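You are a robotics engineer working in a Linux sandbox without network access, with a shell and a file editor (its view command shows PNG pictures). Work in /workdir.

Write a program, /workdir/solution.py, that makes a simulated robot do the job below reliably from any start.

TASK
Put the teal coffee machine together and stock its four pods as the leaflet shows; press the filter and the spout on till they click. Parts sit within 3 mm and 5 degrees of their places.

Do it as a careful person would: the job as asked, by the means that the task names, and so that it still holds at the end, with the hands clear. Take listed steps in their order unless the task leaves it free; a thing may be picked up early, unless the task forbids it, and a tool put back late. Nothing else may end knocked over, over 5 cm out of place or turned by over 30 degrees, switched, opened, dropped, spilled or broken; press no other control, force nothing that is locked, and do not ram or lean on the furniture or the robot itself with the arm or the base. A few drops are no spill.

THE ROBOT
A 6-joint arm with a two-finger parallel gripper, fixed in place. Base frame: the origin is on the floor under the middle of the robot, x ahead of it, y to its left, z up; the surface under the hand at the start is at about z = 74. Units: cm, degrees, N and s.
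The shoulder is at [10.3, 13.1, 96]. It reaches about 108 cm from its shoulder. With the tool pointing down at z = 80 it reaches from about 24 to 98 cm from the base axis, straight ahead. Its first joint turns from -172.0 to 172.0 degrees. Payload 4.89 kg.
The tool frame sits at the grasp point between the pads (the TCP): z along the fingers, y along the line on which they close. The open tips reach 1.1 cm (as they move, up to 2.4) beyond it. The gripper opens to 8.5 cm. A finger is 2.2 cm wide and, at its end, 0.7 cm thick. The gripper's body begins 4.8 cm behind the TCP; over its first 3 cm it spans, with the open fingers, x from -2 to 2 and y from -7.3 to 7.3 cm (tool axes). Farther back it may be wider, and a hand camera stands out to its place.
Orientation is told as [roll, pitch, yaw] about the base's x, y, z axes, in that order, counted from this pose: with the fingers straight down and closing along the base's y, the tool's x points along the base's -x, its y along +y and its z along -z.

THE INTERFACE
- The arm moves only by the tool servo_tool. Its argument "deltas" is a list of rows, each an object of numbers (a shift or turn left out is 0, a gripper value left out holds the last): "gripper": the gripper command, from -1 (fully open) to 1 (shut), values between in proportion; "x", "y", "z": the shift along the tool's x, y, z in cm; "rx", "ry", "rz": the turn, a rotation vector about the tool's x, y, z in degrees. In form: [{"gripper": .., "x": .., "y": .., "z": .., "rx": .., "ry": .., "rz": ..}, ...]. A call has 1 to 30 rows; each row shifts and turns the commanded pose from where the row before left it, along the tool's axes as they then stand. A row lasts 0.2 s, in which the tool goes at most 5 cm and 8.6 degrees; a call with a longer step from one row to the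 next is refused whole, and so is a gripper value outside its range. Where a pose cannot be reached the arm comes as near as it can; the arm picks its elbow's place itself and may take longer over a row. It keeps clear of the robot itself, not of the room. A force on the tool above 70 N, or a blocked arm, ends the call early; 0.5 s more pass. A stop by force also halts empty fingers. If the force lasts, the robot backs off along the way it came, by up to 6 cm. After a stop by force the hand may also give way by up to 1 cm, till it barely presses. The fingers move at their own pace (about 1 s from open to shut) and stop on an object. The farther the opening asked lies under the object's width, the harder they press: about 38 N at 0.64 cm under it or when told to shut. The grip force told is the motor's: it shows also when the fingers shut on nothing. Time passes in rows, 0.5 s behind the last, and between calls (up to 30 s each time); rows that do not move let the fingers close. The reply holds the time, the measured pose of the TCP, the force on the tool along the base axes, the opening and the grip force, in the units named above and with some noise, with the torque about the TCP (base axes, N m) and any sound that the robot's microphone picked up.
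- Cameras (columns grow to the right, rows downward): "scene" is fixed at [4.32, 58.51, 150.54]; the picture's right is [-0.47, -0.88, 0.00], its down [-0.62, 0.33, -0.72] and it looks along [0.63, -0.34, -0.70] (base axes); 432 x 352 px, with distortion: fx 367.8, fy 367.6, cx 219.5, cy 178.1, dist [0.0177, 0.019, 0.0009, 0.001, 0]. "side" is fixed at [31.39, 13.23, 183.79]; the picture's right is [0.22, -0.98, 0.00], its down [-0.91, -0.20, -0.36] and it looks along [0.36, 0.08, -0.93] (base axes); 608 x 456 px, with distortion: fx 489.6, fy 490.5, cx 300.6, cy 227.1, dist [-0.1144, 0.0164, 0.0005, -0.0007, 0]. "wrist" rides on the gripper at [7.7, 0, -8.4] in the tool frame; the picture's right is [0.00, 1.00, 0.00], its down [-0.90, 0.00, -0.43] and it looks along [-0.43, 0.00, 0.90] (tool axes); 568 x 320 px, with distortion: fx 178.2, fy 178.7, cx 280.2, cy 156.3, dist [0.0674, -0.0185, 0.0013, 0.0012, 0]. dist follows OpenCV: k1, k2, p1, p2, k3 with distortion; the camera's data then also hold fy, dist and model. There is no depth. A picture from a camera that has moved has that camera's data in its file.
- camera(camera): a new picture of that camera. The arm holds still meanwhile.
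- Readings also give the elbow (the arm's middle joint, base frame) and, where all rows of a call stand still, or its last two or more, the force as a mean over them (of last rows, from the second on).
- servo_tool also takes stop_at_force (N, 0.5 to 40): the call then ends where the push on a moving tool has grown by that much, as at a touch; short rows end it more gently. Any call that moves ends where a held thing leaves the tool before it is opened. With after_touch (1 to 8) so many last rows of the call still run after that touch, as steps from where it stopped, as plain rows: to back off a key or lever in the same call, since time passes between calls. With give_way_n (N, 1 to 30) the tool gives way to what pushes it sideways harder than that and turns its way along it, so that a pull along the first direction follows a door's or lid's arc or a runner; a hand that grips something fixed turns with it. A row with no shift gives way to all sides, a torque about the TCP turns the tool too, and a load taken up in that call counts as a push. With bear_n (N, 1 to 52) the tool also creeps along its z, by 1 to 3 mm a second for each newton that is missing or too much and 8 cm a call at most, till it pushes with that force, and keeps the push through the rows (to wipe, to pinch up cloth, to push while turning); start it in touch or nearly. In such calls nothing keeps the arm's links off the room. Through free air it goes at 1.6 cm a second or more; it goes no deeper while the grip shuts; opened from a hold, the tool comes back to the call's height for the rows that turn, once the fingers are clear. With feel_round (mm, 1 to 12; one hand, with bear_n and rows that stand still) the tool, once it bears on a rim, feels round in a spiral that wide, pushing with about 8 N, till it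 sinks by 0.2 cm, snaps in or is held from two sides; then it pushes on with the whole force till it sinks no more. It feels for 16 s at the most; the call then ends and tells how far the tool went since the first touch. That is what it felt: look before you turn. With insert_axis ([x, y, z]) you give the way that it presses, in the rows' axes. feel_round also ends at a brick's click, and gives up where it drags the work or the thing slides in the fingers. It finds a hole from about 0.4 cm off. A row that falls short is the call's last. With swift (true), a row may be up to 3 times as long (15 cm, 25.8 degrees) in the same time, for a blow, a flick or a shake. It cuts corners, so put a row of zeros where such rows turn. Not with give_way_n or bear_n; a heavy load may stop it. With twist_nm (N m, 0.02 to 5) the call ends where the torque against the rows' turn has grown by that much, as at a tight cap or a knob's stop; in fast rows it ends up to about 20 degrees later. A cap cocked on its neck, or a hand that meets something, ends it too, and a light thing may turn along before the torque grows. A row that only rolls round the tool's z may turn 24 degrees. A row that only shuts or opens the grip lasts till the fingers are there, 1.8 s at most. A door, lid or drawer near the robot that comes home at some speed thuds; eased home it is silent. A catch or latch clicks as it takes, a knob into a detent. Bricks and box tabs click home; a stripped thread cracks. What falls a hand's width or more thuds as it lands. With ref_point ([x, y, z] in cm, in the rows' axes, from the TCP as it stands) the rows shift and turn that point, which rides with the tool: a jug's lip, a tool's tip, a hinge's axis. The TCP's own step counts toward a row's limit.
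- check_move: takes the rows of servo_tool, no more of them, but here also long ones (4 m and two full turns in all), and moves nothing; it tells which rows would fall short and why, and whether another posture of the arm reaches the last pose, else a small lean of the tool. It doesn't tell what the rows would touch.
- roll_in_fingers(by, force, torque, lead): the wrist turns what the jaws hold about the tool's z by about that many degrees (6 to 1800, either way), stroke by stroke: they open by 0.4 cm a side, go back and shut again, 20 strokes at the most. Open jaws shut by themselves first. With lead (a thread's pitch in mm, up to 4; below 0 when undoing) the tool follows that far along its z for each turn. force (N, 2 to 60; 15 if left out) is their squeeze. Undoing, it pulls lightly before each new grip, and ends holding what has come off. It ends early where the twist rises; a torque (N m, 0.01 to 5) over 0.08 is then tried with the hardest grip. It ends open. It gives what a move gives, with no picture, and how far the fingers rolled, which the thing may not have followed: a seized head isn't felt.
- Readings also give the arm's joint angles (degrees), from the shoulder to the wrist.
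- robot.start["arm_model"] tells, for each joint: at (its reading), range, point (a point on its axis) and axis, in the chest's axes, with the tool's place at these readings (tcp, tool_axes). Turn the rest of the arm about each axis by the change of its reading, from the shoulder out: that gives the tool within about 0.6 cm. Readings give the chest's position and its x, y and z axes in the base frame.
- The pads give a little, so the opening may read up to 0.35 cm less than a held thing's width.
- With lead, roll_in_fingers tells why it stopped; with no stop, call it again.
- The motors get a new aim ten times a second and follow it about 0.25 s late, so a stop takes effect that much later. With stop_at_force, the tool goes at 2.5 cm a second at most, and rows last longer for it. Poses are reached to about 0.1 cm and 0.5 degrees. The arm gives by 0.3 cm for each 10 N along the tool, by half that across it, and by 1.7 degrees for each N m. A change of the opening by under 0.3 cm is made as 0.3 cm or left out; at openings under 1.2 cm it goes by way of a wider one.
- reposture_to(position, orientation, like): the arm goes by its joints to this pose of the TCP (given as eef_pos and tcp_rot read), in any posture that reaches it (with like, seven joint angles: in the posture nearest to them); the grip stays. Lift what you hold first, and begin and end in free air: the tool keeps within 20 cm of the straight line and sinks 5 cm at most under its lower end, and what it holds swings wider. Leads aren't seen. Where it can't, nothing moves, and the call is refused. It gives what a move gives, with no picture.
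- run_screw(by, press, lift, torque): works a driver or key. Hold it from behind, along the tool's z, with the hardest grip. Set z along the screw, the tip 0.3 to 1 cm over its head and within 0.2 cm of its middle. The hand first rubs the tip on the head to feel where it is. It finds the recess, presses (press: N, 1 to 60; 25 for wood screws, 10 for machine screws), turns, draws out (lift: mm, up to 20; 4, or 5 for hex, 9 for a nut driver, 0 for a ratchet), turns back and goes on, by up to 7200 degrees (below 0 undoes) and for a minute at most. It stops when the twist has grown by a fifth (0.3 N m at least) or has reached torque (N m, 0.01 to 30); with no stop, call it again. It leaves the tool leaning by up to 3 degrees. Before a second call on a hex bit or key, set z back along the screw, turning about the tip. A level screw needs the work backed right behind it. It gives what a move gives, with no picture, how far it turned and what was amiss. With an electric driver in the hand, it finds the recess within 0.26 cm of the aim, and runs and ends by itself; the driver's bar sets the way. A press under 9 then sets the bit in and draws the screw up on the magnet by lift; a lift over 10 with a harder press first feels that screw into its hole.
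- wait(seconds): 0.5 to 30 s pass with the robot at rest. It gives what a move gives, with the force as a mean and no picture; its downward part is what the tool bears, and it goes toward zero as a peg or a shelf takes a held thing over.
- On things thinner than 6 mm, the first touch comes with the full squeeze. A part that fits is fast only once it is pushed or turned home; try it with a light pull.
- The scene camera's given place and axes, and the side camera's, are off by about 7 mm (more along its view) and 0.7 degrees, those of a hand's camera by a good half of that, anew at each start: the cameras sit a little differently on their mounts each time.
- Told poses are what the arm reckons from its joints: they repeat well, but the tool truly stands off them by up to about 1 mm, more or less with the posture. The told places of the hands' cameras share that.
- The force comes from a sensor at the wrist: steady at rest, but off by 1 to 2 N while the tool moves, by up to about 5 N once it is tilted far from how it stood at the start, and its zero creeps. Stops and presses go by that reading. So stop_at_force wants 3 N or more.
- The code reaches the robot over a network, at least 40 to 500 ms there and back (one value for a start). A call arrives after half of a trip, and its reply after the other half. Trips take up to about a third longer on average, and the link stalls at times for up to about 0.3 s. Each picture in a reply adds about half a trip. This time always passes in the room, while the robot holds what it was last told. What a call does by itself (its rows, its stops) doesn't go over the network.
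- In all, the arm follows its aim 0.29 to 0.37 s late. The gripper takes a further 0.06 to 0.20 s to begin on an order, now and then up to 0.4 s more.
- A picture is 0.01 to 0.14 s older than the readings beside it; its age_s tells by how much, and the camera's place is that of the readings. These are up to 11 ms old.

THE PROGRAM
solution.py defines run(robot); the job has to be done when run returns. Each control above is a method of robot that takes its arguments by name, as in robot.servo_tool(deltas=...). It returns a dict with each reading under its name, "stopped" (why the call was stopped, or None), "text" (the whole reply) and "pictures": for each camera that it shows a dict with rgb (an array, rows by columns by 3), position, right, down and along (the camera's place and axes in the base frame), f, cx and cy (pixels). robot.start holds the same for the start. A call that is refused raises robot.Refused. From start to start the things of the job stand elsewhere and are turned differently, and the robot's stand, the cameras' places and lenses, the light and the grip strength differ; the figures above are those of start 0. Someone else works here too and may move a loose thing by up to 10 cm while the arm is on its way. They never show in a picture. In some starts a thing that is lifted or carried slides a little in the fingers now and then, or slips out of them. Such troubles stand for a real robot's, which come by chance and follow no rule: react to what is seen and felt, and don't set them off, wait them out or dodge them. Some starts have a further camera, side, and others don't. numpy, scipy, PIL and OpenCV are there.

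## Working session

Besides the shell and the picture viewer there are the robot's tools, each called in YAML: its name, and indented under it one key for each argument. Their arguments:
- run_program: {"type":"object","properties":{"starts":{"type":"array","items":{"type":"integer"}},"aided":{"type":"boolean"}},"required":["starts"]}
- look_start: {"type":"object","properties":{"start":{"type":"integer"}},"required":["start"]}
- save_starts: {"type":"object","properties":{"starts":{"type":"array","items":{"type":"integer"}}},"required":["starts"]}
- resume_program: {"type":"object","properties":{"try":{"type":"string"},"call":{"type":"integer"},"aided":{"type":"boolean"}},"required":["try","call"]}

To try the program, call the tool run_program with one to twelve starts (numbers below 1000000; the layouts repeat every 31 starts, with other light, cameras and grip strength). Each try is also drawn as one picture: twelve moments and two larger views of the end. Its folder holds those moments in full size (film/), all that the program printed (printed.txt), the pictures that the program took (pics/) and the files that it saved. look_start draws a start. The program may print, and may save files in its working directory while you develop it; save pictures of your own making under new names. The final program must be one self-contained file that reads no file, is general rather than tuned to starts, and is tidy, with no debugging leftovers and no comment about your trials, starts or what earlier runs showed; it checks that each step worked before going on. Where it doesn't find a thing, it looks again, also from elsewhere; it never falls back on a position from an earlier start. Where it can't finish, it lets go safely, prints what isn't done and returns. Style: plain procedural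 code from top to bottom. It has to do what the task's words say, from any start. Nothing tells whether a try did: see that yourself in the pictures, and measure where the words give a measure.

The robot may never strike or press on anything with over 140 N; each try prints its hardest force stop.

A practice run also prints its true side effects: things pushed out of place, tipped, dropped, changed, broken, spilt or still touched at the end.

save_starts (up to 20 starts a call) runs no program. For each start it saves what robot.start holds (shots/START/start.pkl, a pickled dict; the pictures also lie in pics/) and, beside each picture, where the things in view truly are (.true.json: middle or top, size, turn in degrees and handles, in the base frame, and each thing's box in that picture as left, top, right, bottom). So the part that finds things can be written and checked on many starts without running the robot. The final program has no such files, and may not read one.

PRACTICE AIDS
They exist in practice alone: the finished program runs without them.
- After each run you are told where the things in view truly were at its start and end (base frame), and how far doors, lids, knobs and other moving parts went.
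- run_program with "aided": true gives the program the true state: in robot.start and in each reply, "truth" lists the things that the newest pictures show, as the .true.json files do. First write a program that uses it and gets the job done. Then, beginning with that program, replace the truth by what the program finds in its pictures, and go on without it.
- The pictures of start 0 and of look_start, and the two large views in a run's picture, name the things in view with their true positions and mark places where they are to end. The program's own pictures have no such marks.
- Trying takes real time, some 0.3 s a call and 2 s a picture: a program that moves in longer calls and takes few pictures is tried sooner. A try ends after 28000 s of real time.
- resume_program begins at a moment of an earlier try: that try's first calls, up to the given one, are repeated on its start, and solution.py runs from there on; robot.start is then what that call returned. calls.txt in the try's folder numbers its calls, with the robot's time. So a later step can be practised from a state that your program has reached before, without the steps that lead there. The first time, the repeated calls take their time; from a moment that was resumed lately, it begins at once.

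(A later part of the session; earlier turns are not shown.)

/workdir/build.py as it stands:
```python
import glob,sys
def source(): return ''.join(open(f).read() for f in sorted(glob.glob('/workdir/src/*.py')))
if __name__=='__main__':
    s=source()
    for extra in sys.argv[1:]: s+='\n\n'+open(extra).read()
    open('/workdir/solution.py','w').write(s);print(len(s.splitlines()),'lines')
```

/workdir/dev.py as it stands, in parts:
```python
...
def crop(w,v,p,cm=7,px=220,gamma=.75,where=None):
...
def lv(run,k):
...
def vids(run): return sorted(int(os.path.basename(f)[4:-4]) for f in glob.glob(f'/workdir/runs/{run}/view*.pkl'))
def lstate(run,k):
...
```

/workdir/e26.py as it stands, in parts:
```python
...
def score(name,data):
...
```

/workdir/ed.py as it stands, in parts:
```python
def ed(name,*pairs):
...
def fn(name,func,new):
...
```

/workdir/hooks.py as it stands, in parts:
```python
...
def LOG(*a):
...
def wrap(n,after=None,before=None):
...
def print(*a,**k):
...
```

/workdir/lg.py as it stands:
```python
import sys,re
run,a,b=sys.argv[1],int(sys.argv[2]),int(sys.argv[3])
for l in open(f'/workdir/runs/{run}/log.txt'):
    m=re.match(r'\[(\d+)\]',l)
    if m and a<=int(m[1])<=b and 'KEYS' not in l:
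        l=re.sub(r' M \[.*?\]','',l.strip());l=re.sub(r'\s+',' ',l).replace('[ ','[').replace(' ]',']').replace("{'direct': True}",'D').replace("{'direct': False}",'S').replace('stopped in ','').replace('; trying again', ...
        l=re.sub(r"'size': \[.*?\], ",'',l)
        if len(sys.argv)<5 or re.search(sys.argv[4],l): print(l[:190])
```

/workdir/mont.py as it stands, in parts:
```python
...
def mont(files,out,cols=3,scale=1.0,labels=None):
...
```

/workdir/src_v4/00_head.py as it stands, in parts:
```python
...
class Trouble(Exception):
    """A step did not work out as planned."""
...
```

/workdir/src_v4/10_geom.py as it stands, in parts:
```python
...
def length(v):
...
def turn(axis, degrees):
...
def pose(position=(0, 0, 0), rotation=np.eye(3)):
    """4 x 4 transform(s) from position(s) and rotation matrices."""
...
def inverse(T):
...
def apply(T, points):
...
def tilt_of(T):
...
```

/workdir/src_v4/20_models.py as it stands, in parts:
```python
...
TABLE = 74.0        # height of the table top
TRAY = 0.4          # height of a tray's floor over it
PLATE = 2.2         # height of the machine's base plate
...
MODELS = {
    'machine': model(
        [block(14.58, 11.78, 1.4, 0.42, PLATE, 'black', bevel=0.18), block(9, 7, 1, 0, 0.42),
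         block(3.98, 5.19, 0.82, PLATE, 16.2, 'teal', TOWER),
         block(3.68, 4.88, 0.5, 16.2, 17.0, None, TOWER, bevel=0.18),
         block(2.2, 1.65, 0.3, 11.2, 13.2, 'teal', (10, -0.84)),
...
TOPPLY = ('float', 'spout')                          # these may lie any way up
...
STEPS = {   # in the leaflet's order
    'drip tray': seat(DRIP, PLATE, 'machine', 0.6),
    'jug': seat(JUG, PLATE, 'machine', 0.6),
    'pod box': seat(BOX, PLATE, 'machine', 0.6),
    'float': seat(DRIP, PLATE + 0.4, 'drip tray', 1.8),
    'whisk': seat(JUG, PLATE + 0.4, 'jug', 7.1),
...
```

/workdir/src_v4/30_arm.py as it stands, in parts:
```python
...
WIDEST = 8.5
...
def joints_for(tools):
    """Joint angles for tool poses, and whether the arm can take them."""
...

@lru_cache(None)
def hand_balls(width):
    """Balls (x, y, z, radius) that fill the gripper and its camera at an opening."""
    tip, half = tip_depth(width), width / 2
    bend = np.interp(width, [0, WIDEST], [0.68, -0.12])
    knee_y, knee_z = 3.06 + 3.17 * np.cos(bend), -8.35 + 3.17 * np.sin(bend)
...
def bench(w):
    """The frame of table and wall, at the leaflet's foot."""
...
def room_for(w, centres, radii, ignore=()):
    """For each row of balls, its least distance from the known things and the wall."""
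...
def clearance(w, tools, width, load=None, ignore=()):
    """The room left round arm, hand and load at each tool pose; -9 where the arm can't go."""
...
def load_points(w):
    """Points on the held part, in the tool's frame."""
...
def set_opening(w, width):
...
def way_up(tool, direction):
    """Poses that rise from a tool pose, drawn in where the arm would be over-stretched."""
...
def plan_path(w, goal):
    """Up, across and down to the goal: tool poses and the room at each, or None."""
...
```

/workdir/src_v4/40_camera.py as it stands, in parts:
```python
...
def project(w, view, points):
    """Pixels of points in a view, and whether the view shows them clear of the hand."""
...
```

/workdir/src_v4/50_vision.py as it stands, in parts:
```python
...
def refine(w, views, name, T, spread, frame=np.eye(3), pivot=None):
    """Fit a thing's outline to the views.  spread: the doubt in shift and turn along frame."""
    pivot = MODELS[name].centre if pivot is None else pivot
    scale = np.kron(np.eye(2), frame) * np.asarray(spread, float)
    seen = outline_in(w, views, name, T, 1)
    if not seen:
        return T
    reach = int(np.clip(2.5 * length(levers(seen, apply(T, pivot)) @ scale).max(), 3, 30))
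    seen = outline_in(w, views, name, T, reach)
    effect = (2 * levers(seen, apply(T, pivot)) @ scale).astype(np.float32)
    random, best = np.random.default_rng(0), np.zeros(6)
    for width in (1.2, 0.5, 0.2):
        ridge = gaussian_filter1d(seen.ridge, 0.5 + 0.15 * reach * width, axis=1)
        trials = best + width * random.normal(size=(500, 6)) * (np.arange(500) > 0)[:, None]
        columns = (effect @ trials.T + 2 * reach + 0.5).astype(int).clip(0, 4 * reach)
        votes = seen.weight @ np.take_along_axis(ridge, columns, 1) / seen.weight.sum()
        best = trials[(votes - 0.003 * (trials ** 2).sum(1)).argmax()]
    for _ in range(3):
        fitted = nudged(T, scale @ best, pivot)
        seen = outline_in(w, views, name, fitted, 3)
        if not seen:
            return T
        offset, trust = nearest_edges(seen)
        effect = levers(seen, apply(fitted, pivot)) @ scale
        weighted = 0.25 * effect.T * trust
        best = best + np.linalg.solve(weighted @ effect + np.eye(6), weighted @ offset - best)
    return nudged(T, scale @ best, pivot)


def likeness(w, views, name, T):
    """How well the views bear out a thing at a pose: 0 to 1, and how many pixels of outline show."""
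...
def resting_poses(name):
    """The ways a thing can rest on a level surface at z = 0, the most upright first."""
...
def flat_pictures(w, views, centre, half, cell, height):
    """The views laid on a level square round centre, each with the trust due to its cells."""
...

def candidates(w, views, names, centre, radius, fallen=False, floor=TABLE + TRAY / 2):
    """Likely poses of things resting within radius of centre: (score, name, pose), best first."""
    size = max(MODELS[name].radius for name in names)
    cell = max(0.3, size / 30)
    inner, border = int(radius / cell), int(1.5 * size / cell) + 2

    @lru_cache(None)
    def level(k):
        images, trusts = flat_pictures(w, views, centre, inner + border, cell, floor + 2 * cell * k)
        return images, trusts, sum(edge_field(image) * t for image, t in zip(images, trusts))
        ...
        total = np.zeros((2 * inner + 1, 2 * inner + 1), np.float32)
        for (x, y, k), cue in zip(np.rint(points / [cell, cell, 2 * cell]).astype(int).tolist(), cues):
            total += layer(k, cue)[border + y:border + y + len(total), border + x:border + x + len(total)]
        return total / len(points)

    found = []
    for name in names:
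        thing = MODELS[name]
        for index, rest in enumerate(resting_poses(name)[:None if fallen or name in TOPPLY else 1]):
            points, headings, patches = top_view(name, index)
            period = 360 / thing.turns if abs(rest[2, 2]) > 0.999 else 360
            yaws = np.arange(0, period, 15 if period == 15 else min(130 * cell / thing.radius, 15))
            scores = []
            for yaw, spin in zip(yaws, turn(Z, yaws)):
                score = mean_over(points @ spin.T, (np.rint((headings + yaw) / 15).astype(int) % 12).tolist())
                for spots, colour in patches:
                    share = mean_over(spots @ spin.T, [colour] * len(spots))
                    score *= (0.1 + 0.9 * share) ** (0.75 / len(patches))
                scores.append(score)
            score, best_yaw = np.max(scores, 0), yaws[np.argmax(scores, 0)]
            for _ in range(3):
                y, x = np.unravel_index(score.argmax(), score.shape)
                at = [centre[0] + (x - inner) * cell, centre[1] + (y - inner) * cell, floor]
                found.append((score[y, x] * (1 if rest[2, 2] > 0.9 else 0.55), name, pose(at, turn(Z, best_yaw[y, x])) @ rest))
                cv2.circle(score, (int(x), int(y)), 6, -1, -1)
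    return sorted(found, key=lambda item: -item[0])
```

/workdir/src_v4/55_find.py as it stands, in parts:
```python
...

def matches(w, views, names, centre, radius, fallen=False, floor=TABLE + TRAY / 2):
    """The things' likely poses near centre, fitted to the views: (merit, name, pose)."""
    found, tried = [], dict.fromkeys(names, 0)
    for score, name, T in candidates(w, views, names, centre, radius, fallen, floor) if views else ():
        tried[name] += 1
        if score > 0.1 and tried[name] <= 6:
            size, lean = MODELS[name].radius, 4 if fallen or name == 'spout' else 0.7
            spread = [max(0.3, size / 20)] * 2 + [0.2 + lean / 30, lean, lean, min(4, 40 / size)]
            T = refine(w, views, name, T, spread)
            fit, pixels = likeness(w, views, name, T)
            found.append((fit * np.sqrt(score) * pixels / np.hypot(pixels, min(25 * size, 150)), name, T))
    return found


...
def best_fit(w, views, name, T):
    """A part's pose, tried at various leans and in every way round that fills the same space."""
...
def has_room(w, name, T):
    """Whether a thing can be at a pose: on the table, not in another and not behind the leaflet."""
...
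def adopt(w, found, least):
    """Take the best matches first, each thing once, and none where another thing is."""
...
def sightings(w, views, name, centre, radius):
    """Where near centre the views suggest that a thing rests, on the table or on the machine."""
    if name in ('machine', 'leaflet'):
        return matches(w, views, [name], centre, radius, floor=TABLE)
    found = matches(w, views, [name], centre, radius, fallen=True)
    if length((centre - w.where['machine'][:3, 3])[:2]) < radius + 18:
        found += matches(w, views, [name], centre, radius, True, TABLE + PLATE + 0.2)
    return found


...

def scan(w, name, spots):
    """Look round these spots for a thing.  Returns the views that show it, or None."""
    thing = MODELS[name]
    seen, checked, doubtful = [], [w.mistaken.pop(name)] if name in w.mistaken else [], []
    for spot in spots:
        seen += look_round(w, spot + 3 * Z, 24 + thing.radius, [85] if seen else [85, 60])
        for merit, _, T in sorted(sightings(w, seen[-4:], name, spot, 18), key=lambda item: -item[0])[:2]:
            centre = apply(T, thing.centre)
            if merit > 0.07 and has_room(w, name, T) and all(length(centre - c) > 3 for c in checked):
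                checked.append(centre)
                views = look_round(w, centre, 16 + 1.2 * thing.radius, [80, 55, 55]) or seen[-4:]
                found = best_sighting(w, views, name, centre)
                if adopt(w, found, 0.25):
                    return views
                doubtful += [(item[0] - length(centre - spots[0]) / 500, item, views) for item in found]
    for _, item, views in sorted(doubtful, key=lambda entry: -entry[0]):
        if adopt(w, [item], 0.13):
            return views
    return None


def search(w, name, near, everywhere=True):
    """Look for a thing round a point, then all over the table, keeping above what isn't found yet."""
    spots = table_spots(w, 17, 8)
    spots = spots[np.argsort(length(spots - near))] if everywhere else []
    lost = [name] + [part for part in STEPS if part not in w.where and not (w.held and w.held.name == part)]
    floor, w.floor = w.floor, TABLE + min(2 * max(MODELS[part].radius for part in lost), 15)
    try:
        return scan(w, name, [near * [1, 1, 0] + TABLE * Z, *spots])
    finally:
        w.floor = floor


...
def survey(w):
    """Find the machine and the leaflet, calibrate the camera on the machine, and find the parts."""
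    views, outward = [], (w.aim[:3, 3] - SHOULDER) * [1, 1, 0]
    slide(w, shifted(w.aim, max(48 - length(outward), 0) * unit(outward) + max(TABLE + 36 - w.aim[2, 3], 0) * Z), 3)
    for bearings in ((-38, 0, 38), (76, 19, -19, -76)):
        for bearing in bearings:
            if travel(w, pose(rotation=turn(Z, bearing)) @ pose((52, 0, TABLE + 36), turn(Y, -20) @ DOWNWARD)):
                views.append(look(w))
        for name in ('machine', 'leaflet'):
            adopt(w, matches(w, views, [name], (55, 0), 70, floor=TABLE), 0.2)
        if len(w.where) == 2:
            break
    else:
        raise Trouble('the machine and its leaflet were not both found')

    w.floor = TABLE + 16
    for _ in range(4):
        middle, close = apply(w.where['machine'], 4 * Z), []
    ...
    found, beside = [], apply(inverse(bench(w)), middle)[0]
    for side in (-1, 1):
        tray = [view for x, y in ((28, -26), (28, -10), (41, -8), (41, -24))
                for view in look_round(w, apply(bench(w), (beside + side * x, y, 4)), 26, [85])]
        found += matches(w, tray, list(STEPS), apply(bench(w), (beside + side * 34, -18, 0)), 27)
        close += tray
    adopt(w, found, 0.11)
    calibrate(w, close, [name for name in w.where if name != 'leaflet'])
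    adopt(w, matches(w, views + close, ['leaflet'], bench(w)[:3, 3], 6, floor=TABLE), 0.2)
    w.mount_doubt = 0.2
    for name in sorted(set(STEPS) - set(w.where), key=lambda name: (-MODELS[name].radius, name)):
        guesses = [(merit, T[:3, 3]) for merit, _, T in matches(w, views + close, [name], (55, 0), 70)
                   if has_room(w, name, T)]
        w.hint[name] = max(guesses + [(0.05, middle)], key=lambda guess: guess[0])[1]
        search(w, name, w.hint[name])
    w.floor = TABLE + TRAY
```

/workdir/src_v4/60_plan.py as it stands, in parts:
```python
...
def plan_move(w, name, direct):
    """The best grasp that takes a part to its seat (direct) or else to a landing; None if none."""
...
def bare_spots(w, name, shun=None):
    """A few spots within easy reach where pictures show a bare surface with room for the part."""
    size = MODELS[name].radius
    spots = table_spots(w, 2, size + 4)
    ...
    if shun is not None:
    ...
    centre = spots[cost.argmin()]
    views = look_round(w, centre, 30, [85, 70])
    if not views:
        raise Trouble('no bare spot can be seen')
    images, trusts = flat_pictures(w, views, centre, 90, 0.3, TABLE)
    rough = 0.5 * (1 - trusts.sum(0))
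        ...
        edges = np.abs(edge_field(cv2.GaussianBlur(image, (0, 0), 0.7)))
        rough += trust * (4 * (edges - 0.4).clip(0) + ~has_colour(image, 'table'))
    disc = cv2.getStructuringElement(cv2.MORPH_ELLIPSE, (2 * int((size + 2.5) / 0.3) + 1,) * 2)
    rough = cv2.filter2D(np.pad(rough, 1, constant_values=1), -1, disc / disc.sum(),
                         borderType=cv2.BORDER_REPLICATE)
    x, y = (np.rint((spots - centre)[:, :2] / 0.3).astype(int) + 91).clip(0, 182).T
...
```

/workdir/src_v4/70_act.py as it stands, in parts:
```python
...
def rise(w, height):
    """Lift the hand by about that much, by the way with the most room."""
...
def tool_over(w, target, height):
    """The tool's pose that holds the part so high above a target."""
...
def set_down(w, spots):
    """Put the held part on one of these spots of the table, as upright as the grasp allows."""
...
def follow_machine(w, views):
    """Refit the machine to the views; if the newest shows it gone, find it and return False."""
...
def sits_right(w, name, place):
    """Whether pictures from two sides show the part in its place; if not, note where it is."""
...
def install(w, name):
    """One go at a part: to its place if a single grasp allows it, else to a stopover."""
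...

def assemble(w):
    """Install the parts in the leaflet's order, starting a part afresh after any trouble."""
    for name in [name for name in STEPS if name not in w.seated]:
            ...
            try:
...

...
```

View /workdir/v/a.png

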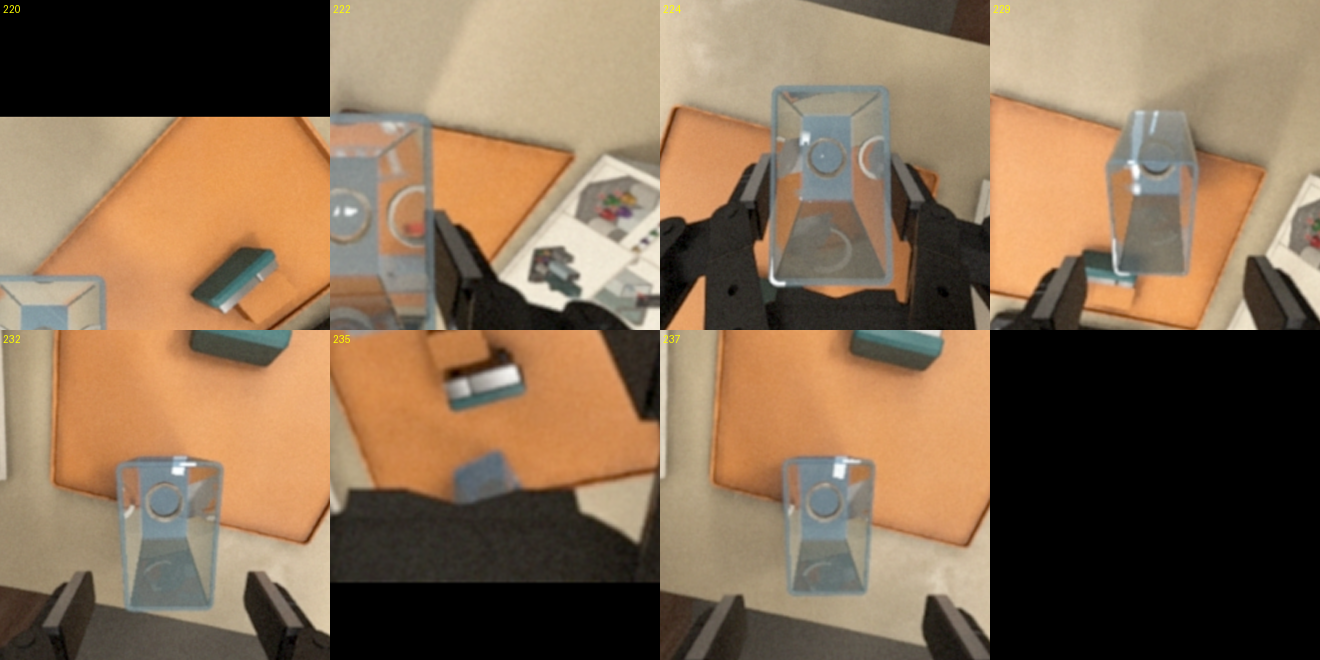

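```bash
cd /workdir && export OMP_NUM_THREADS=1; cat > e57.py <<'E'
exec(open('/workdir/dev.py').read())
cases=[]
for f in sorted(glob.glob('runs/01[6789]*/log.txt')):
    L=open(f).read().splitlines();run=f.split('/')[1]
    for i,l in enumerate(L):
        if '=====' in l: part=l.split('=====')[1].split('clock')[0].strip()
        if 'stop_at=4 ' in l and 'let go' in L[i+1]:
            k=int(l[1:].split(']')[0])
            c=[x for x in L[i:i+8] if 'confirm' in x or 'study' in x or 'search ->' in x][:2]
            print(run,k,part,L[i+1].split('tilt')[1][:5],[x.split(']',1)[1].split('moved')[-1][-42:] for x in c[:1]])
            w,v=lv(run,max(j for j in vids(run) if j<k))
            w2,v2=lv(run,min(j for j in vids(run) if j>k))
            if part in w2.where: cases.append(crop(w2,v2,apply(w2.where[part],MODELS[part].centre),13,180))
mont(cases,'v/a.png',8)
E
python3 e57.py
```

```text
016_start331 344 spout  15.3 [' [ 0.35 -0.17 -0.29] z 74.99 ']
016_start332 246 filter  0.2  [' [ 0.02  0.01 -0.04] z 73.95 ']
016_start333 225 tank  0.6  ['5] z 73.61 err [ 0.17 -0.09 -0.39] yaw 0.1']
016_start333 266 filter  0.1  [' [ 0.   -0.   -0.06] z 73.96 ']
016_start339 495 gold pod  0.3  ['0.01 -0.  ] z 74.9 err [ 0.07 -0.11  0.49]']
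017_start330 384 spout  10.8 [' [ 0.38 -0.08 -0.17] z 75.16 ']
017_start338 408 spout  10.4 [' [-0.09  0.17 -0.1 ] z 75.02 ']
017_start348 122 float  9.3  ['.13 -0.01] z 74.36 err [-0.06  0.17  0.34]']
017_start351 436 spout  23.6 [' [ 0.34 -0.14 -0.22] z 75.23 ']
017_start352 406 spout  13.7 [' [ 0.39 -0.09 -0.15] z 75.11 ']
017_start355 527 pod box  0.1  ['] z 73.89 err [ 0.01 -0.1  -0.11] yaw -0.4']
017_start355 643 cup grid  0.1  ['8] z 74.01 err [-0.01 -0.06  0.06] yaw 0.1']
017_start355 875 spout  95.7 [' [0. 0. 0.] z 76.48 ']
017_start355 971 spout  14.6 [' [-0.04 -0.3  -0.23] z 75.1 ']
017_start371 304 tank lid  0.1  [' [-0.2  -0.08 -0.02] z 76.33 ']
017_start371 336 tank lid  0.3  [' [-0.05  0.02 -0.02] z 76.33 ']
017_start371 368 tank lid  0.1  [' [ 0.12 -0.07  0.01] z 76.34 ']
018_start371 55 tank lid  59.8 [' [0. 0. 0.] z 77.85 ']
018_start371 160 spout  10.5 [' [ 0.03 -0.2  -0.13] z 75.0 ']
019_start347 354 spout  15.2 [' [ 0.12  0.42 -0.2 ] z 75.13 ']
019_start378 354 spout  15.1 [' [ 0.13  0.41 -0.21] z 75.14 ']
019_start382 225 tank  1.5  ['5] z 75.28 err [-0.26 -0.02  0.38] yaw 0.3']
019_start382 418 spout  23.5 [' [ 0.37 -0.2  -0.22] z 75.31 ']
```

View /workdir/v/a.png

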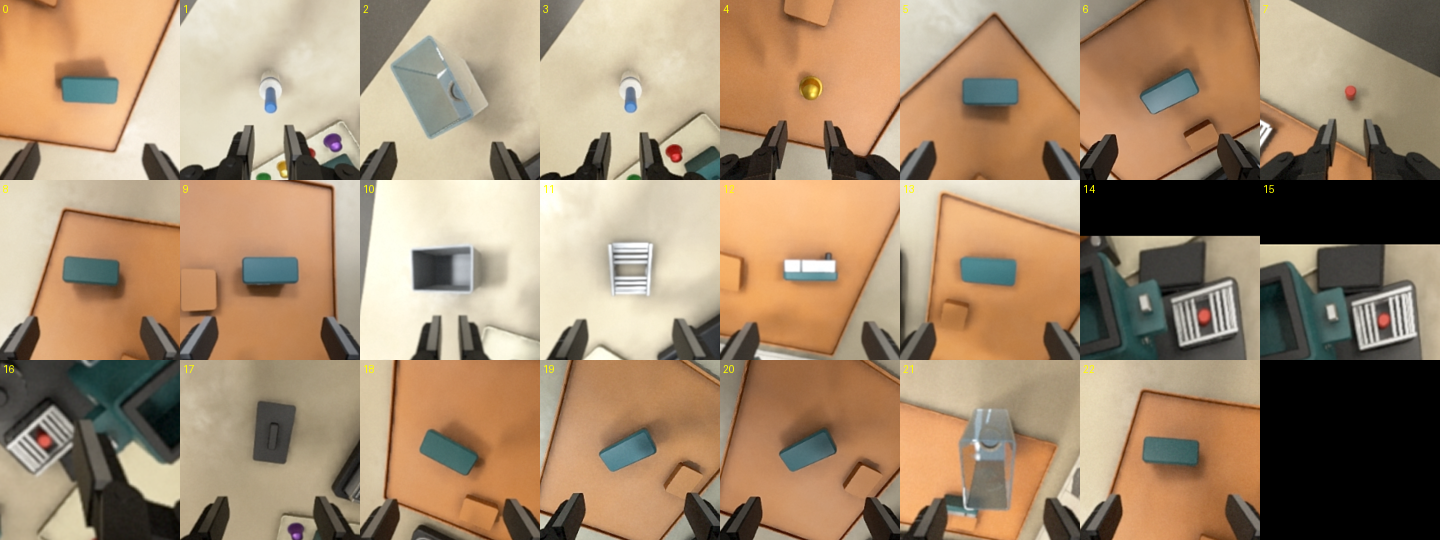

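```bash
cd /workdir && export OMP_NUM_THREADS=1; cat ed.py; cat > e58.py <<'E'
exec(open('/workdir/dev.py').read())
run='019_start382'
print([i for i in vids(run) if 203<=i<=222])
w=lstate(run,203)
p=plan_move(w,'tank',direct=True)
w.held=SimpleNamespace(name='tank',width=5.8,pose=inverse(p.grasp),slid=False);w.width=5.8
del w.where['tank'];w.aim=way_up(p.pick,Z)[5]
goal=tool_over(w,w.where['machine']@p.place,2.1)
room=lambda t:clearance(w,t,w.width,load_points(w))
for tool in (w.aim,goal):
    print(np.degrees(joints_for(tool)[0]),tool[:3,3],tool[:3,2])
    for d in (Z,-tool[:3,2]):
        t=way_up(tool,d);print(len(t),t[-1,:3,3],room(t)[::2].round(1))
print(plan_path(w,goal) is None)
E
python3 e58.py
```

```text
def ed(name,*pairs):
    import glob
    p=glob.glob(f'/workdir/src/{name}*.py')[0];s=open(p).read()
    for a,b in zip(pairs[::2],pairs[1::2]):
        assert s.count(a)==1,(name,s.count(a),a[:80])
        s=s.replace(a,b)
    open(p,'w').write(s)
def fn(name,func,new):
    import glob,re
    p=glob.glob(f'/workdir/src/{name}*.py')[0];s=open(p).read()
    m=re.search(r'(@lru_cache\(None\)\n)?^def '+func+r'\(.*?(?=\n\n\n|\n*\Z)',s,re.S|re.M);assert m,func
    s=s[:m.start()]+new.strip('\n')+s[m.end():]
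    open(p,'w').write(s.replace('\n\n\n\n\n\n','\n\n\n'))
[203, 205, 208, 212, 217, 220, 222]
[ -9.57  69.41  23.57 111.56  65.87 129.44] [103.99   7.1   91.16] [ 0.35  0.35 -0.87]
45 [ 97.29   6.61 116.19] [1.9 1.9 1.9 1.9 2.2 2.8 2.8 2.9 3.2 3.7 4.5 5.5 6.  6.  6.  6.  6.  6.  5.8 4.9 4.1 3.5 2.9]
46 [ 97.27   3.76 116.18] [1.9 1.9 1.9 1.9 2.2 2.8 2.8 2.9 3.1 3.5 3.8 4.4 5.2 6.  6.  6.  6.  6.  6.  6.  5.6 5.1 4.6]
[ 19.6   53.75  41.24  67.43 102.31 -22.61] [70.36 31.67 92.13] [-0.35 -0.35 -0.87]
44 [ 65.16  29.11 116.37] [ 1.6  2.8  3.6  3.6  3.6  3.6  3.7  3.7  3.7  3.7  3.7  3.3  2.7  2.6  2.5  2.3  1.4  0.3 -0.7 -1.7 -2.8 -3.8]
46 [ 64.68  30.31 116.04] [ 1.6  2.6  3.4  3.6  3.6  3.6  3.7  3.5  3.4  3.3  3.3  3.1  3.   3.   2.9  2.8  2.6  1.6  0.6 -0.4 -1.5 -2.5 -3.5]
True
```

```bash
cd /workdir && export OMP_NUM_THREADS=1; cat > p1.py <<'E'
from ed import *
ed('50','''@lru_cache(None)
def top_view(name, index):
    """Edge points with their heading, and coloured points, of a resting thing from above."""
    thing, T = MODELS[name], resting_poses(name)[index]
''','''def usual_poses(name):
    """The ways a thing rests if it hasn't been dropped."""
    return resting_poses(name)[:None if name in TOPPLY else 1]


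def wedged_poses(name):
    """A thing at all leans, and at all heights at which it could be caught on others."""
    thing, poses = MODELS[name], []
    for tilt in range(0, 181, 20):
        count = max(1, round(18 * np.sin(np.radians(tilt)) / thing.turns))
        for lean in turn(X, tilt) @ turn(Z, np.arange(count) * 360 / thing.turns / count):
            poses += [pose(z * Z - lean @ thing.centre, lean) for z in np.arange(1.2, 22, 1.2)]
    return poses


def top_view(name, T):
    """Edge points with their heading, and coloured points, of a thing seen from above."""
    thing = MODELS[name]
''','''def candidates(w, views, names, centre, radius, fallen=False, floor=TABLE + TRAY / 2):
    """Likely poses of things resting within radius of centre: (score, name, pose), best first."""''',
'''def candidates(w, views, names, centre, radius, ways, floor):
    """Likely poses of things lying in these ways round centre: (score, name, pose), best first."""''',
'''        for index, rest in enumerate(resting_poses(name)[:None if fallen or name in TOPPLY else 1]):
            points, headings, patches = top_view(name, index)
''','''        for rest in ways(name):
            points, headings, patches = top_view(name, rest)
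''','''            for _ in range(3):
                y, x = np.unravel_index(score.argmax(), score.shape)''','''            score *= 0.55 if rest[2, 2] < 0.9 or ways is wedged_poses else 1
            for _ in range(3):
                y, x = np.unravel_index(score.argmax(), score.shape)''',
'''found.append((score[y, x] * (1 if rest[2, 2] > 0.9 else 0.55), name, pose(at''','''found.append((score[y, x], name, pose(at''')
ed('55','''def matches(w, views, names, centre, radius, fallen=False, floor=TABLE + TRAY / 2):''',
'''def matches(w, views, names, centre, radius, ways=usual_poses, floor=TABLE + TRAY / 2):''',
'''candidates(w, views, names, centre, radius, fallen, floor) if''','''candidates(w, views, names, centre, radius, ways, floor) if''',
'''4 if fallen or name == 'spout' else 0.7''','''4 if ways is resting_poses or name == 'spout' else 0.7''',
'''centre, radius, fallen=True)''','''centre, radius, resting_poses)''',
'''centre, radius, True, TABLE + PLATE + 0.2)''','''centre, radius, resting_poses, TABLE + PLATE + 0.2)''',
'''def scan(w, name, spots):''','''def wedged_sighting(w, views, name, centre):
    """The best match near centre of a part that is caught on others, in a list; empty if none."""
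    thing, found = MODELS[name], []
    for _, _, T in candidates(w, views, [name], centre, 12, wedged_poses, TABLE)[:600]:
        points = apply(T, thing.skin.at)
        gap = min(room_for(w, points[None], 0.0, [name])[0], points[:, 2].min() - TABLE)
        if abs(gap) < 1.2 and len(found) < 40:
            found.append(refine(w, views, name, T, [0.4, 0.4, 0.5, 8, 8, 6]))

    def merit(T):
        fit, pixels = likeness(w, views, name, T)
        return has_room(w, name, T) * fit * pixels / np.hypot(pixels, 60 * thing.radius)

    fits = [best_fit(w, views, name, T) for T in sorted(found, key=merit)[-2:]]
    return [(merit(T), name, T) for T in fits]


def scan(w, name, spots):''')
E
python3 p1.py; grep -n "fallen\|top_view" src/*.py e2[0-9].py e4[0-9].py | cut -c1-170
cat > e59.py <<'E'
exec(open('/workdir/dev.py').read())
run='019_start372'
w0,_=lv(run,329);TT=pickle.load(open('hood372.pkl','rb'))
vs=[lv(run,i)[1] for i in (402,335,341,347)]
c=np.array([68,18.3,74])
names=sys.argv[1].split(',')
for name in names:
    w=SimpleNamespace(**vars(w0));w.where=dict(w0.where);w.where['hood']=TT;true=w.where.pop(name,None)
    t=time.process_time()
    f=wedged_sighting(w,vs,name,c)
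    th=MODELS[name]
    print(name,round(time.process_time()-t),'true',true is not None and apply(true,th.centre),[(round(float(m),2),apply(T,th.centre).round(1).tolist(),int(tilt_of(T))) for m,_,T in f],flush=True)
E
(python3 e59.py "hood,round lid,tank lid,box lid,brew unit,cup grid" > o1.txt &  python3 e59.py "spout,red pod,green pod,gold pod,float,filter,whisk,purple pod" > o2.txt; wait); cat o1.txt o2.txt
```

```text
src/20_models.py:15:    take it by where it has fallen over, each with the direction in which the fingers close."""
src/50_vision.py:163:def top_view(name, T):
src/50_vision.py:231:            points, headings, patches = top_view(name, rest)
hood 41 true [71.44 19.79 85.79] [(0.52, [70.1, 19.1, 85.7], 94), (0.57, [71.4, 19.8, 85.8], 85)]
round lid 8 true [75.77 21.11 84.31] [(0.38, [68.4, 7.5, 87.7], 78), (0.4, [70.5, 8.3, 87.8], 106)]
tank lid 25 true [67.05 12.54 90.79] [(0.24, [70.9, 7.9, 85.9], 106), (0.4, [60.8, 12.8, 91.0], 92)]
box lid 23 true [73.12  4.95 84.81] [(0.37, [62.7, 20.2, 93.4], 173), (0.4, [62.6, 20.1, 93.4], 174)]
brew unit 29 true [60.32 20.59 89.81] [(0.29, [65.3, 11.4, 95.9], 148), (0.4, [63.5, 13.0, 96.1], 169)]
cup grid 26 true [70.14 28.76 78.63] [(0.0, [64.1, 13.7, 90.1], 99), (0.53, [62.8, 8.3, 87.8], 86)]
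spout 52 true [59.65 34.24 76.83] [(0.4, [62.7, 15.5, 91.2], 38), (0.4, [63.3, 14.8, 90.3], 13)]
red pod 22 true [ 84.57 -10.09  75.75] [(0.24, [70.9, 27.8, 81.0], 69), (0.18, [70.0, 30.0, 80.4], 16)]
green pod 12 true [ 93.19 -18.68  75.78] [(0.09, [64.5, 27.0, 92.3], 132), (0.0, [78.3, 13.8, 77.4], 29)]
gold pod 13 true [99.55  0.72 75.78] [(0.17, [62.0, 20.3, 95.1], 119), (0.0, [78.3, 13.8, 77.4], 29)]
float 11 true [70.14 28.76 77.98] [(0.38, [70.7, 27.9, 80.3], 93), (0.37, [70.7, 28.1, 79.2], 100)]
filter 11 true [67.05 12.51 82.99] [(0.22, [63.5, 10.4, 93.6], 162), (0.21, [63.8, 10.4, 94.3], 166)]
whisk 7 true [75.77 21.09 79.71] [(0.28, [63.3, 11.9, 91.7], 95), (0.34, [63.9, 12.0, 93.4], 92)]
purple pod 12 true [ 88.48 -14.57  75.74] [(0.09, [64.5, 27.0, 92.3], 132), (0.0, [78.3, 13.8, 77.4], 29)]
```

```bash
cd /workdir && export OMP_NUM_THREADS=1; cat > p2.py <<'E'
from ed import *
fn('55','wedged_sighting','''
def wedged_sighting(w, views, name, centre):
    """The best matches near centre of a part that is caught on others: (merit, name, pose).

    A match loses merit for what it would hide of the known things and yet shows."""
    def support(where):
        scene = SimpleNamespace(mount=w.mount, where=where)
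        return sum((fit - 0.3) * pixels for fit, pixels in (likeness(scene, views, *item) for item in where.items()))

    def merit(T):
        gain = support({**w.where, name: T}) - without
        return gain / np.hypot(likeness(w, views, name, T)[1], 100 * thing.radius) if has_room(w, name, T) else -1

    thing, found, without = MODELS[name], [], support(w.where)
    for _, _, T in candidates(w, views, [name], centre, 12, wedged_poses, TABLE):
        points = apply(T, thing.skin.at)
        if len(found) < 60 and abs(min(room_for(w, points[None], 0.0)[0], points[:, 2].min() - TABLE)) < 1.2:
            found.append(refine(w, views, name, T, [0.4, 0.4, 0.5, 8, 8, 6]))
    fits = [best_fit(w, views, name, T) for T in sorted(found, key=merit)[-2:]]
    return [(merit(T), name, T) for T in fits]
''')
E
python3 p2.py; sed -i 's/    th=MODELS\[name\]/    th=MODELS[name];print(name,np.round(likeness(w,vs,name,refine(w,vs,name,true,[.1,.1,.1,1,1,1])),2),has_room(w,name,true),end=" ")/' e59.py
(python3 e59.py "hood,round lid,tank lid,box lid,brew unit,cup grid" > o1.txt &  python3 e59.py "spout,red pod,green pod,gold pod,float,filter,whisk,purple pod" > o2.txt; wait); cat o1.txt o2.txt
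```

```text
hood [   0.58 1650.99] True hood 62 true [71.44 19.79 85.79] [(0.65, [70.1, 19.1, 85.7], 94), (0.75, [71.4, 19.8, 85.8], 85)]
round lid [  0.61 839.68] True round lid 31 true [75.77 21.11 84.31] [(0.12, [62.0, 16.8, 94.6], 65), (0.04, [69.3, 7.7, 85.3], 79)]
tank lid [  0.63 847.11] True tank lid 49 true [67.05 12.54 90.79] [(0.01, [65.8, 11.3, 92.5], 143), (0.61, [67.1, 12.4, 90.7], 2)]
box lid [  0.73 411.8 ] True box lid 44 true [73.12  4.95 84.81] [(-1.0, [61.6, 10.5, 86.2], 99), (0.06, [61.9, 9.4, 80.9], 93)]
brew unit [  0.75 569.67] False brew unit 53 true [60.32 20.59 89.81] [(-0.23, [63.6, 14.1, 93.7], 124), (-0.17, [63.2, 14.9, 92.6], 150)]
cup grid [   0.68 2402.66] True cup grid 49 true [70.14 28.76 78.63] [(0.21, [62.8, 8.3, 87.8], 86), (-1.0, [64.1, 13.7, 90.1], 99)]
spout [  0.67 523.97] True spout 73 true [59.65 34.24 76.83] [(-0.02, [63.1, 15.1, 89.9], 2), (0.01, [63.3, 14.8, 90.3], 13)]
red pod [  0.64 218.88] True red pod 47 true [ 84.57 -10.09  75.75] [(-0.42, [70.0, 30.0, 80.4], 16), (-1.0, [70.2, 30.6, 79.8], 124)]
green pod [  0.6  235.64] True green pod 29 true [ 93.19 -18.68  75.78] [(0.02, [57.5, 25.2, 84.8], 110), (0.0, [56.0, 25.5, 82.4], 110)]
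gold pod [  0.72 314.32] True gold pod 28 true [99.55  0.72 75.78] [(0.02, [57.5, 25.2, 84.8], 110), (0.0, [56.0, 25.5, 82.4], 110)]
float [  0.55 147.87] False float 33 true [70.14 28.76 77.98] [(0.11, [70.7, 28.1, 79.2], 101), (0.11, [70.7, 28.1, 79.2], 100)]
filter [  0.05 172.62] True filter 34 true [67.05 12.51 82.99] [(-0.1, [63.5, 10.4, 93.6], 162), (0.02, [64.4, 11.6, 83.1], 175)]
whisk [0.   5.67] True whisk 30 true [75.77 21.09 79.71] [(0.0, [56.3, 24.8, 80.0], 1), (0.01, [57.2, 24.9, 80.0], 22)]
purple pod [  0.62 227.97] True purple pod 30 true [ 88.48 -14.57  75.74] [(0.02, [57.5, 25.2, 84.8], 110), (0.0, [56.0, 25.5, 82.4], 110)]
```

```bash
cd /workdir && export OMP_NUM_THREADS=1; cat > p3.py <<'E'
from ed import *
ed('55','''                doubtful += [(item[0] - length(centre - spots[0]) / 500, item, views) for item in found]
''','''                doubtful += [(item[0] - length(centre - spots[0]) / 500, item, views) for item in found]
        if spot is spots[0] and name not in w.where:
            views = look_round(w, spot + 8 * Z, 28, [85, 65, 65, 65])
            if views and adopt(w, wedged_sighting(w, views, name, spot), 0.35):
                return views
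''','''    floor, w.floor = w.floor, TABLE + min(''','''    if not w.held and clearance(w, w.aim[None], WIDEST)[0] > 1:
        set_opening(w, WIDEST)      # out of the middle of the picture
    floor, w.floor = w.floor, TABLE + min(''',
'''    for bearings in ((-38, 0, 38), (76, 19, -19, -76)):''','''    for bearings, least in (((-38, 0, 38), 0.2), ((76, 19, -19, -76), 0.1)):''',
'''(55, 0), 70, floor=TABLE), 0.2)''','''(55, 0), 70, floor=TABLE), least)''',
'''bench(w)[:3, 3], 6, floor=TABLE), 0.2)''','''bench(w)[:3, 3], 6, floor=TABLE), 0.15)''')
ed('60','''    disc = cv2.getStructuringElement(cv2.MORPH_ELLIPSE, (2 * int((size + 2.5) / 0.3) + 1,) * 2)
    rough = cv2.filter2D(np.pad(rough, 1, constant_values=1), -1, disc / disc.sum(),
''','''    steps = np.arange(-45, 46) * 0.3
    cone = (size + 3.5 - np.hypot(steps, steps[:, None])).clip(0)
    rough = cv2.filter2D(np.pad(rough, 1, constant_values=1), -1, cone / cone.sum(),
''','''(4 * (edges - 0.4).clip(0)''','''(12 * (edges - 0.4).clip(0)''')
E
python3 p3.py; cat > e60.py <<'E'
exec(open('/workdir/dev.py').read())
ims=[]
for run,k,name in [('019_start382',225,'tank'),('019_start382',418,'spout'),('019_start378',354,'spout'),('016_start333',225,'tank'),('017_start355',527,'pod box'),('017_start348',122,'float'),('016_start332',246,'filter'),('017_start355',643,'cup grid')]:
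    ids=[i for i in vids(run) if i<k]
    w,v=lv(run,ids[-1]);held=bool(lv(run,ids[-3])[1].load)and bool(lv(run,ids[-2])[1].load)
    use=ids[-3:-1] if held else ids[-5:-3]
    w=lv(run,use[0])[0];vs=[lv(run,i)[1] for i in use];C=[]
    def look_round(w,c,*a): C.append(c);return vs
    w.tool=lv(run,ids[-4])[1].tool if held else w.tool
    sp=bare_spots(w,name)
    I,Tr=flat_pictures(w,vs,C[0],90,0.3,TABLE);im=sum(i*t[...,None] for i,t in zip(I,Tr)).clip(0,255).astype(np.uint8)
    im=cv2.resize(im,None,fx=2,fy=2)
    for j,s in enumerate(sp[::-1]): cv2.circle(im,tuple(((s-C[0])[:2]/.15+181).astype(int).tolist()),int(MODELS[name].radius/.15),(0,0,255) if j<3 else (255,0,0),1)
    ims.append(im)
mont(ims,'v/a.png',4)
E
python3 e60.py
```

```text
(no output)
```

View /workdir/v/a.png

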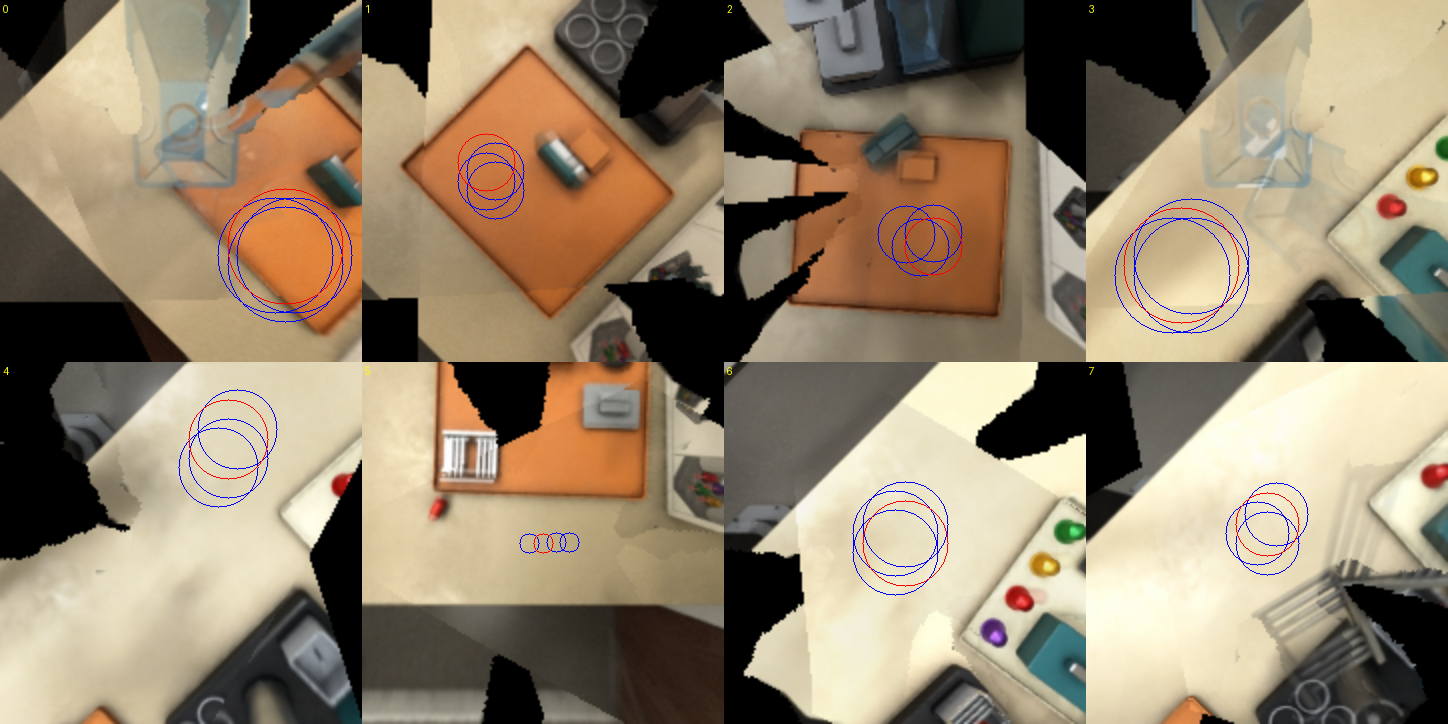

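```bash
cd /workdir && export OMP_NUM_THREADS=1; cat > p4.py <<'E'
from ed import *
ed('60','''    views = look_round(w, centre, 30, [85, 70])
    if not views:
        raise Trouble('no bare spot can be seen')
''','''    views = look_round(w, centre, 30, [85, 70, 70])
    if not views:
        raise Trouble('no bare spot can be seen')
    for view in views if w.held else ():
        corners = project(w, view, apply(view.load[name], MODELS[name].corners))[0].astype(np.int32)
        view.free = cv2.fillConvexPoly(view.free.astype(np.uint8), cv2.convexHull(corners), 0) > 0
''')
E
python3 p4.py; sed -i "s/    w.tool=lv(run,ids\[-4\])/    w.held=held;w.tool=lv(run,ids[-4])/" e60.py; python3 e60.py; grep -n "^32[0-9] " runs/019_start372/calls.txt; cp runs/019_start372/state327.pkl resume.pkl; python3 build.py hooks.py
```

```text
320:320 840.3 s servo_tool
321:321 840.5 s camera
322:322 842.9 s servo_tool
323:323 850.6 s servo_tool
324:324 852.9 s servo_tool
325:325 855.7 s servo_tool
326:326 858.0 s servo_tool
327:327 858.2 s camera
328:328 860.8 s servo_tool
329:329 861.0 s camera
1918 lines
```

resume_program:
  try: "019_start372"
  call: 326
  aided: true

```text
start 372: the program ran to its end; ended at 1331 s after 168 calls; force stops 0; side effects: none; picture: runs/020_start372/film.png
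truly, at the start (base frame, cm): teal coffee machine middle [71.4, 16.7, 82.5], turned 130.0 degrees; drip tray middle [50.1, 27.0, 75.5], turned -45.0 degrees; red float middle [40.5, 50.0, 75.4], turned 172.0 degrees; cup grid middle [40.9, 34.9, 75.3], turned -96.0 degrees; grey pod box middle [52.3, 53.0, 78.4], turned -45.0 degrees; grey box lid middle [58.3, 47.0, 75.5], turned -45.0 degrees; frother jug middle [45.3, 46.0, 78.1], turned -45.0 degrees; frother whisk middle [52.3, 37.1, 77.5], turned -18.0 degrees; round frother lid middle [64.6, 41.5, 75.6], turned -45.0 degrees; clear water tank middle [107.8, -3.2, 81.4], turned -45.0 degrees; black tank lid middle [97.8, -8.7, 75.5], turned 55.0 degrees; brew unit middle [96.2, 9.2, 77.7], turned -45.0 degrees; teal machine hood middle [89.3, -1.2, 76.9], turned -45.0 degrees; gold coffee pod middle [99.6, 0.7, 75.8], turned -134.0 degrees; purple coffee pod middle [88.5, -14.6, 75.8], turned 165.0 degrees; green coffee pod middle [93.2, -18.7, 75.8], turned -45.0 degrees
truly, at the end (base frame, cm): teal coffee machine middle [71.4, 16.7, 82.5], turned 130.0 degrees; drip tray middle [70.2, 28.8, 77.3], turned -50.0 degrees; red float middle [70.1, 28.9, 78.0], turned 29.0 degrees; cup grid middle [70.2, 28.9, 78.6], turned -50.0 degrees; grey pod box middle [73.2, 4.9, 80.2], turned -50.0 degrees; grey box lid middle [73.2, 5.0, 84.7], turned 130.0 degrees; frother jug middle [75.9, 21.1, 79.9], turned 13.0 degrees; frother whisk middle [75.9, 21.1, 79.7], turned 113.0 degrees; round frother lid middle [76.0, 21.0, 84.3], turned 80.0 degrees; clear water tank middle [67.1, 12.5, 83.2], turned -50.0 degrees; black tank lid middle [67.0, 12.4, 90.7], turned 130.0 degrees; brew unit middle [60.3, 20.5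, 89.8], turned 130.0 degrees; teal machine hood middle [60.3, 20.5, 92.7], turned -50.0 degrees; gold coffee pod middle [81.7, 9.9, 77.6], turned 116.0 degrees; purple coffee pod middle [78.5, 13.7, 77.6], turned -169.0 degrees; green coffee pod middle [85.4, 13.0, 77.6], turned -79.0 degrees
The machine is put together and stocked.
```

```bash
cd /workdir && rm resume.pkl; python3 lg.py 020_start372 0 60 | cut -c1-170 | head -30; cat > p5.py <<'E'
from ed import *
fn('70','assemble','''
def look_over(w):
    """Check that the uncovered parts still sit in their places; those that don't are loose again."""
    views = look_round(w, apply(w.where['machine'], 8 * Z), 28, [85, 65, 65])
    follow_machine(w, views)
    covered = ['brew unit', 'whisk', 'float', 'filter'] + [step.on for step in STEPS.values()]
    for name, place in list(w.seated.items()):
        if name not in covered and not STEPS[name].click:
            T = refine(w, views, name, w.where[name], [0.08, 0.08, 0.08, 0.5, 0.5, 0.5])
            if likeness(w, views, name, T)[0] < 0.4 and not sits_right(w, name, place):
                print(f'{name}: it has left its place')
                del w.seated[name]


def assemble(w):
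    """Install the parts in the leaflet's order, starting a part afresh after any trouble."""
    for name in [name for name in STEPS if name not in w.seated]:
        troubled, w.balked = False, []
        for _ in range(12):
            try:
                if troubled:
                    rise(w, 5)
                    follow_machine(w, look_round(w, apply(w.where['machine'], 4 * Z), 34, [80]))
                if w.held:
                    set_down(w, bare_spots(w, w.held.name))
                troubled = False
                install(w, name)
            except (Trouble, w.robot.Refused) as trouble:
                print(f'{name}: {trouble}; trying again')
                troubled = True
            if name in w.seated:
                break
        else:
            raise Trouble(f'the {name} could not be put in')
''')
ed('70','''        assemble(w)
    except''','''        for _ in range(3):
            assemble(w)
            look_over(w)
            if len(w.seated) == len(STEPS):
                break
    except''')
E
python3 p5.py; cat >> hooks.py <<'E'
_lo=look_over
def look_over(w):
    global likeness
    _l=likeness;S={}
    def likeness(w,v,n,T):
        r=_l(w,v,n,T);S.setdefault(n,round(float(r[0]),2));return r
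    _lo(w);likeness=_l;LOG('  look_over',S)
wrap('wedged_sighting',lambda r,s,w,v,n,c:LOG('  wedged',n,[(round(float(m),2),apply(T,MODELS[n].centre).round(1).tolist(),int(tilt_of(T))) for m,_,T in r],'cpu',round(time.process_time()-s)),lambda *a:time.process_time())
E
python3 build.py hooks.py
```

```text
[0] ===== hood clock 858.0 real 783
[0] search hood [67.68 18.32 102.26] {}
[13] search -> hood True [69.21 18.58 85.59] tilt 85.0 [0.62 1200.8]
[22] study [0.59 1291.51] dark -0.05 up [0.39 -0.92 0.08 85.59] turned 0.0
[22] plan D cost 6.3 width 1.38 skew 0 tcp [0. -2.5 6.32] pick tilt 39 put tilt 52 cpu 1.0
[25] confirm True [0.54 341.55] moved [-0.02 0.03 -0.01] z 85.58
[30] picked w 1.4 held-plan [0.04 0.07 -0.08 0.25 -0.05 0.4]
[33] hold [-0.01 -0. 0.04 0.03 -0.1 -0.04] [0.75 305.34] w 1.4 err [-0.06 0.04 0.02] yaw -0.1
[33] machine True [-0.01 -0. 0.01 0.06 -0.04 -0.02] [0.38 673.11] err [-0.05 0.04 0.03] yaw -0.1
[37] 21 stop_at=5 F [4.2, 1.3, 0.0] w 1.4 at [-0.04 0.03 0.79] | row 10: FORCE
[38] hold [0. 0. 0.01 -0. 0.04 -0.03] [0.81 305.23] w 1.4 err [-0.04 0.05 0.06] yaw -0.1
[39] 19 stop_at=12 F [5.0, 1.5, 0.5] w 1.4 at [-0.03 0.06 0.01] | row 15: FORCE
[39] let go at [-0.03 0.06 0.01] tilt 0.2 F [5.0, 1.5, 0.5]
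[44] machine True [0. 0.04 -0.04 -0.01 -0.03 -0.03] [0.65 683.59] err [-0.08 0.01 -0.01] yaw -0.2
[44] sits True seen [0.08 -0.03 0.03 -0.23 -0.53 0.] TRUE off seat [-0.04 0.07 -0.04]
[44] ===== spout clock 1011.0 real 1017
[46] confirm True [0.68 195.13] moved [0.06 -0.12 -0.06] z 75.92
[55] study [0.64 1134.98] dark 0.12 up [-0.01 -0. 1. 76.02] turned 180.0
[55] plan D cost 2.2 width 3.6 skew 0 tcp [0. 1.61 3.73] pick tilt 7 put tilt 8 cpu 1.6
[58] confirm True [0.68 237.88] moved [0.01 -0.01 -0.01] z 76.01
1943 lines
```

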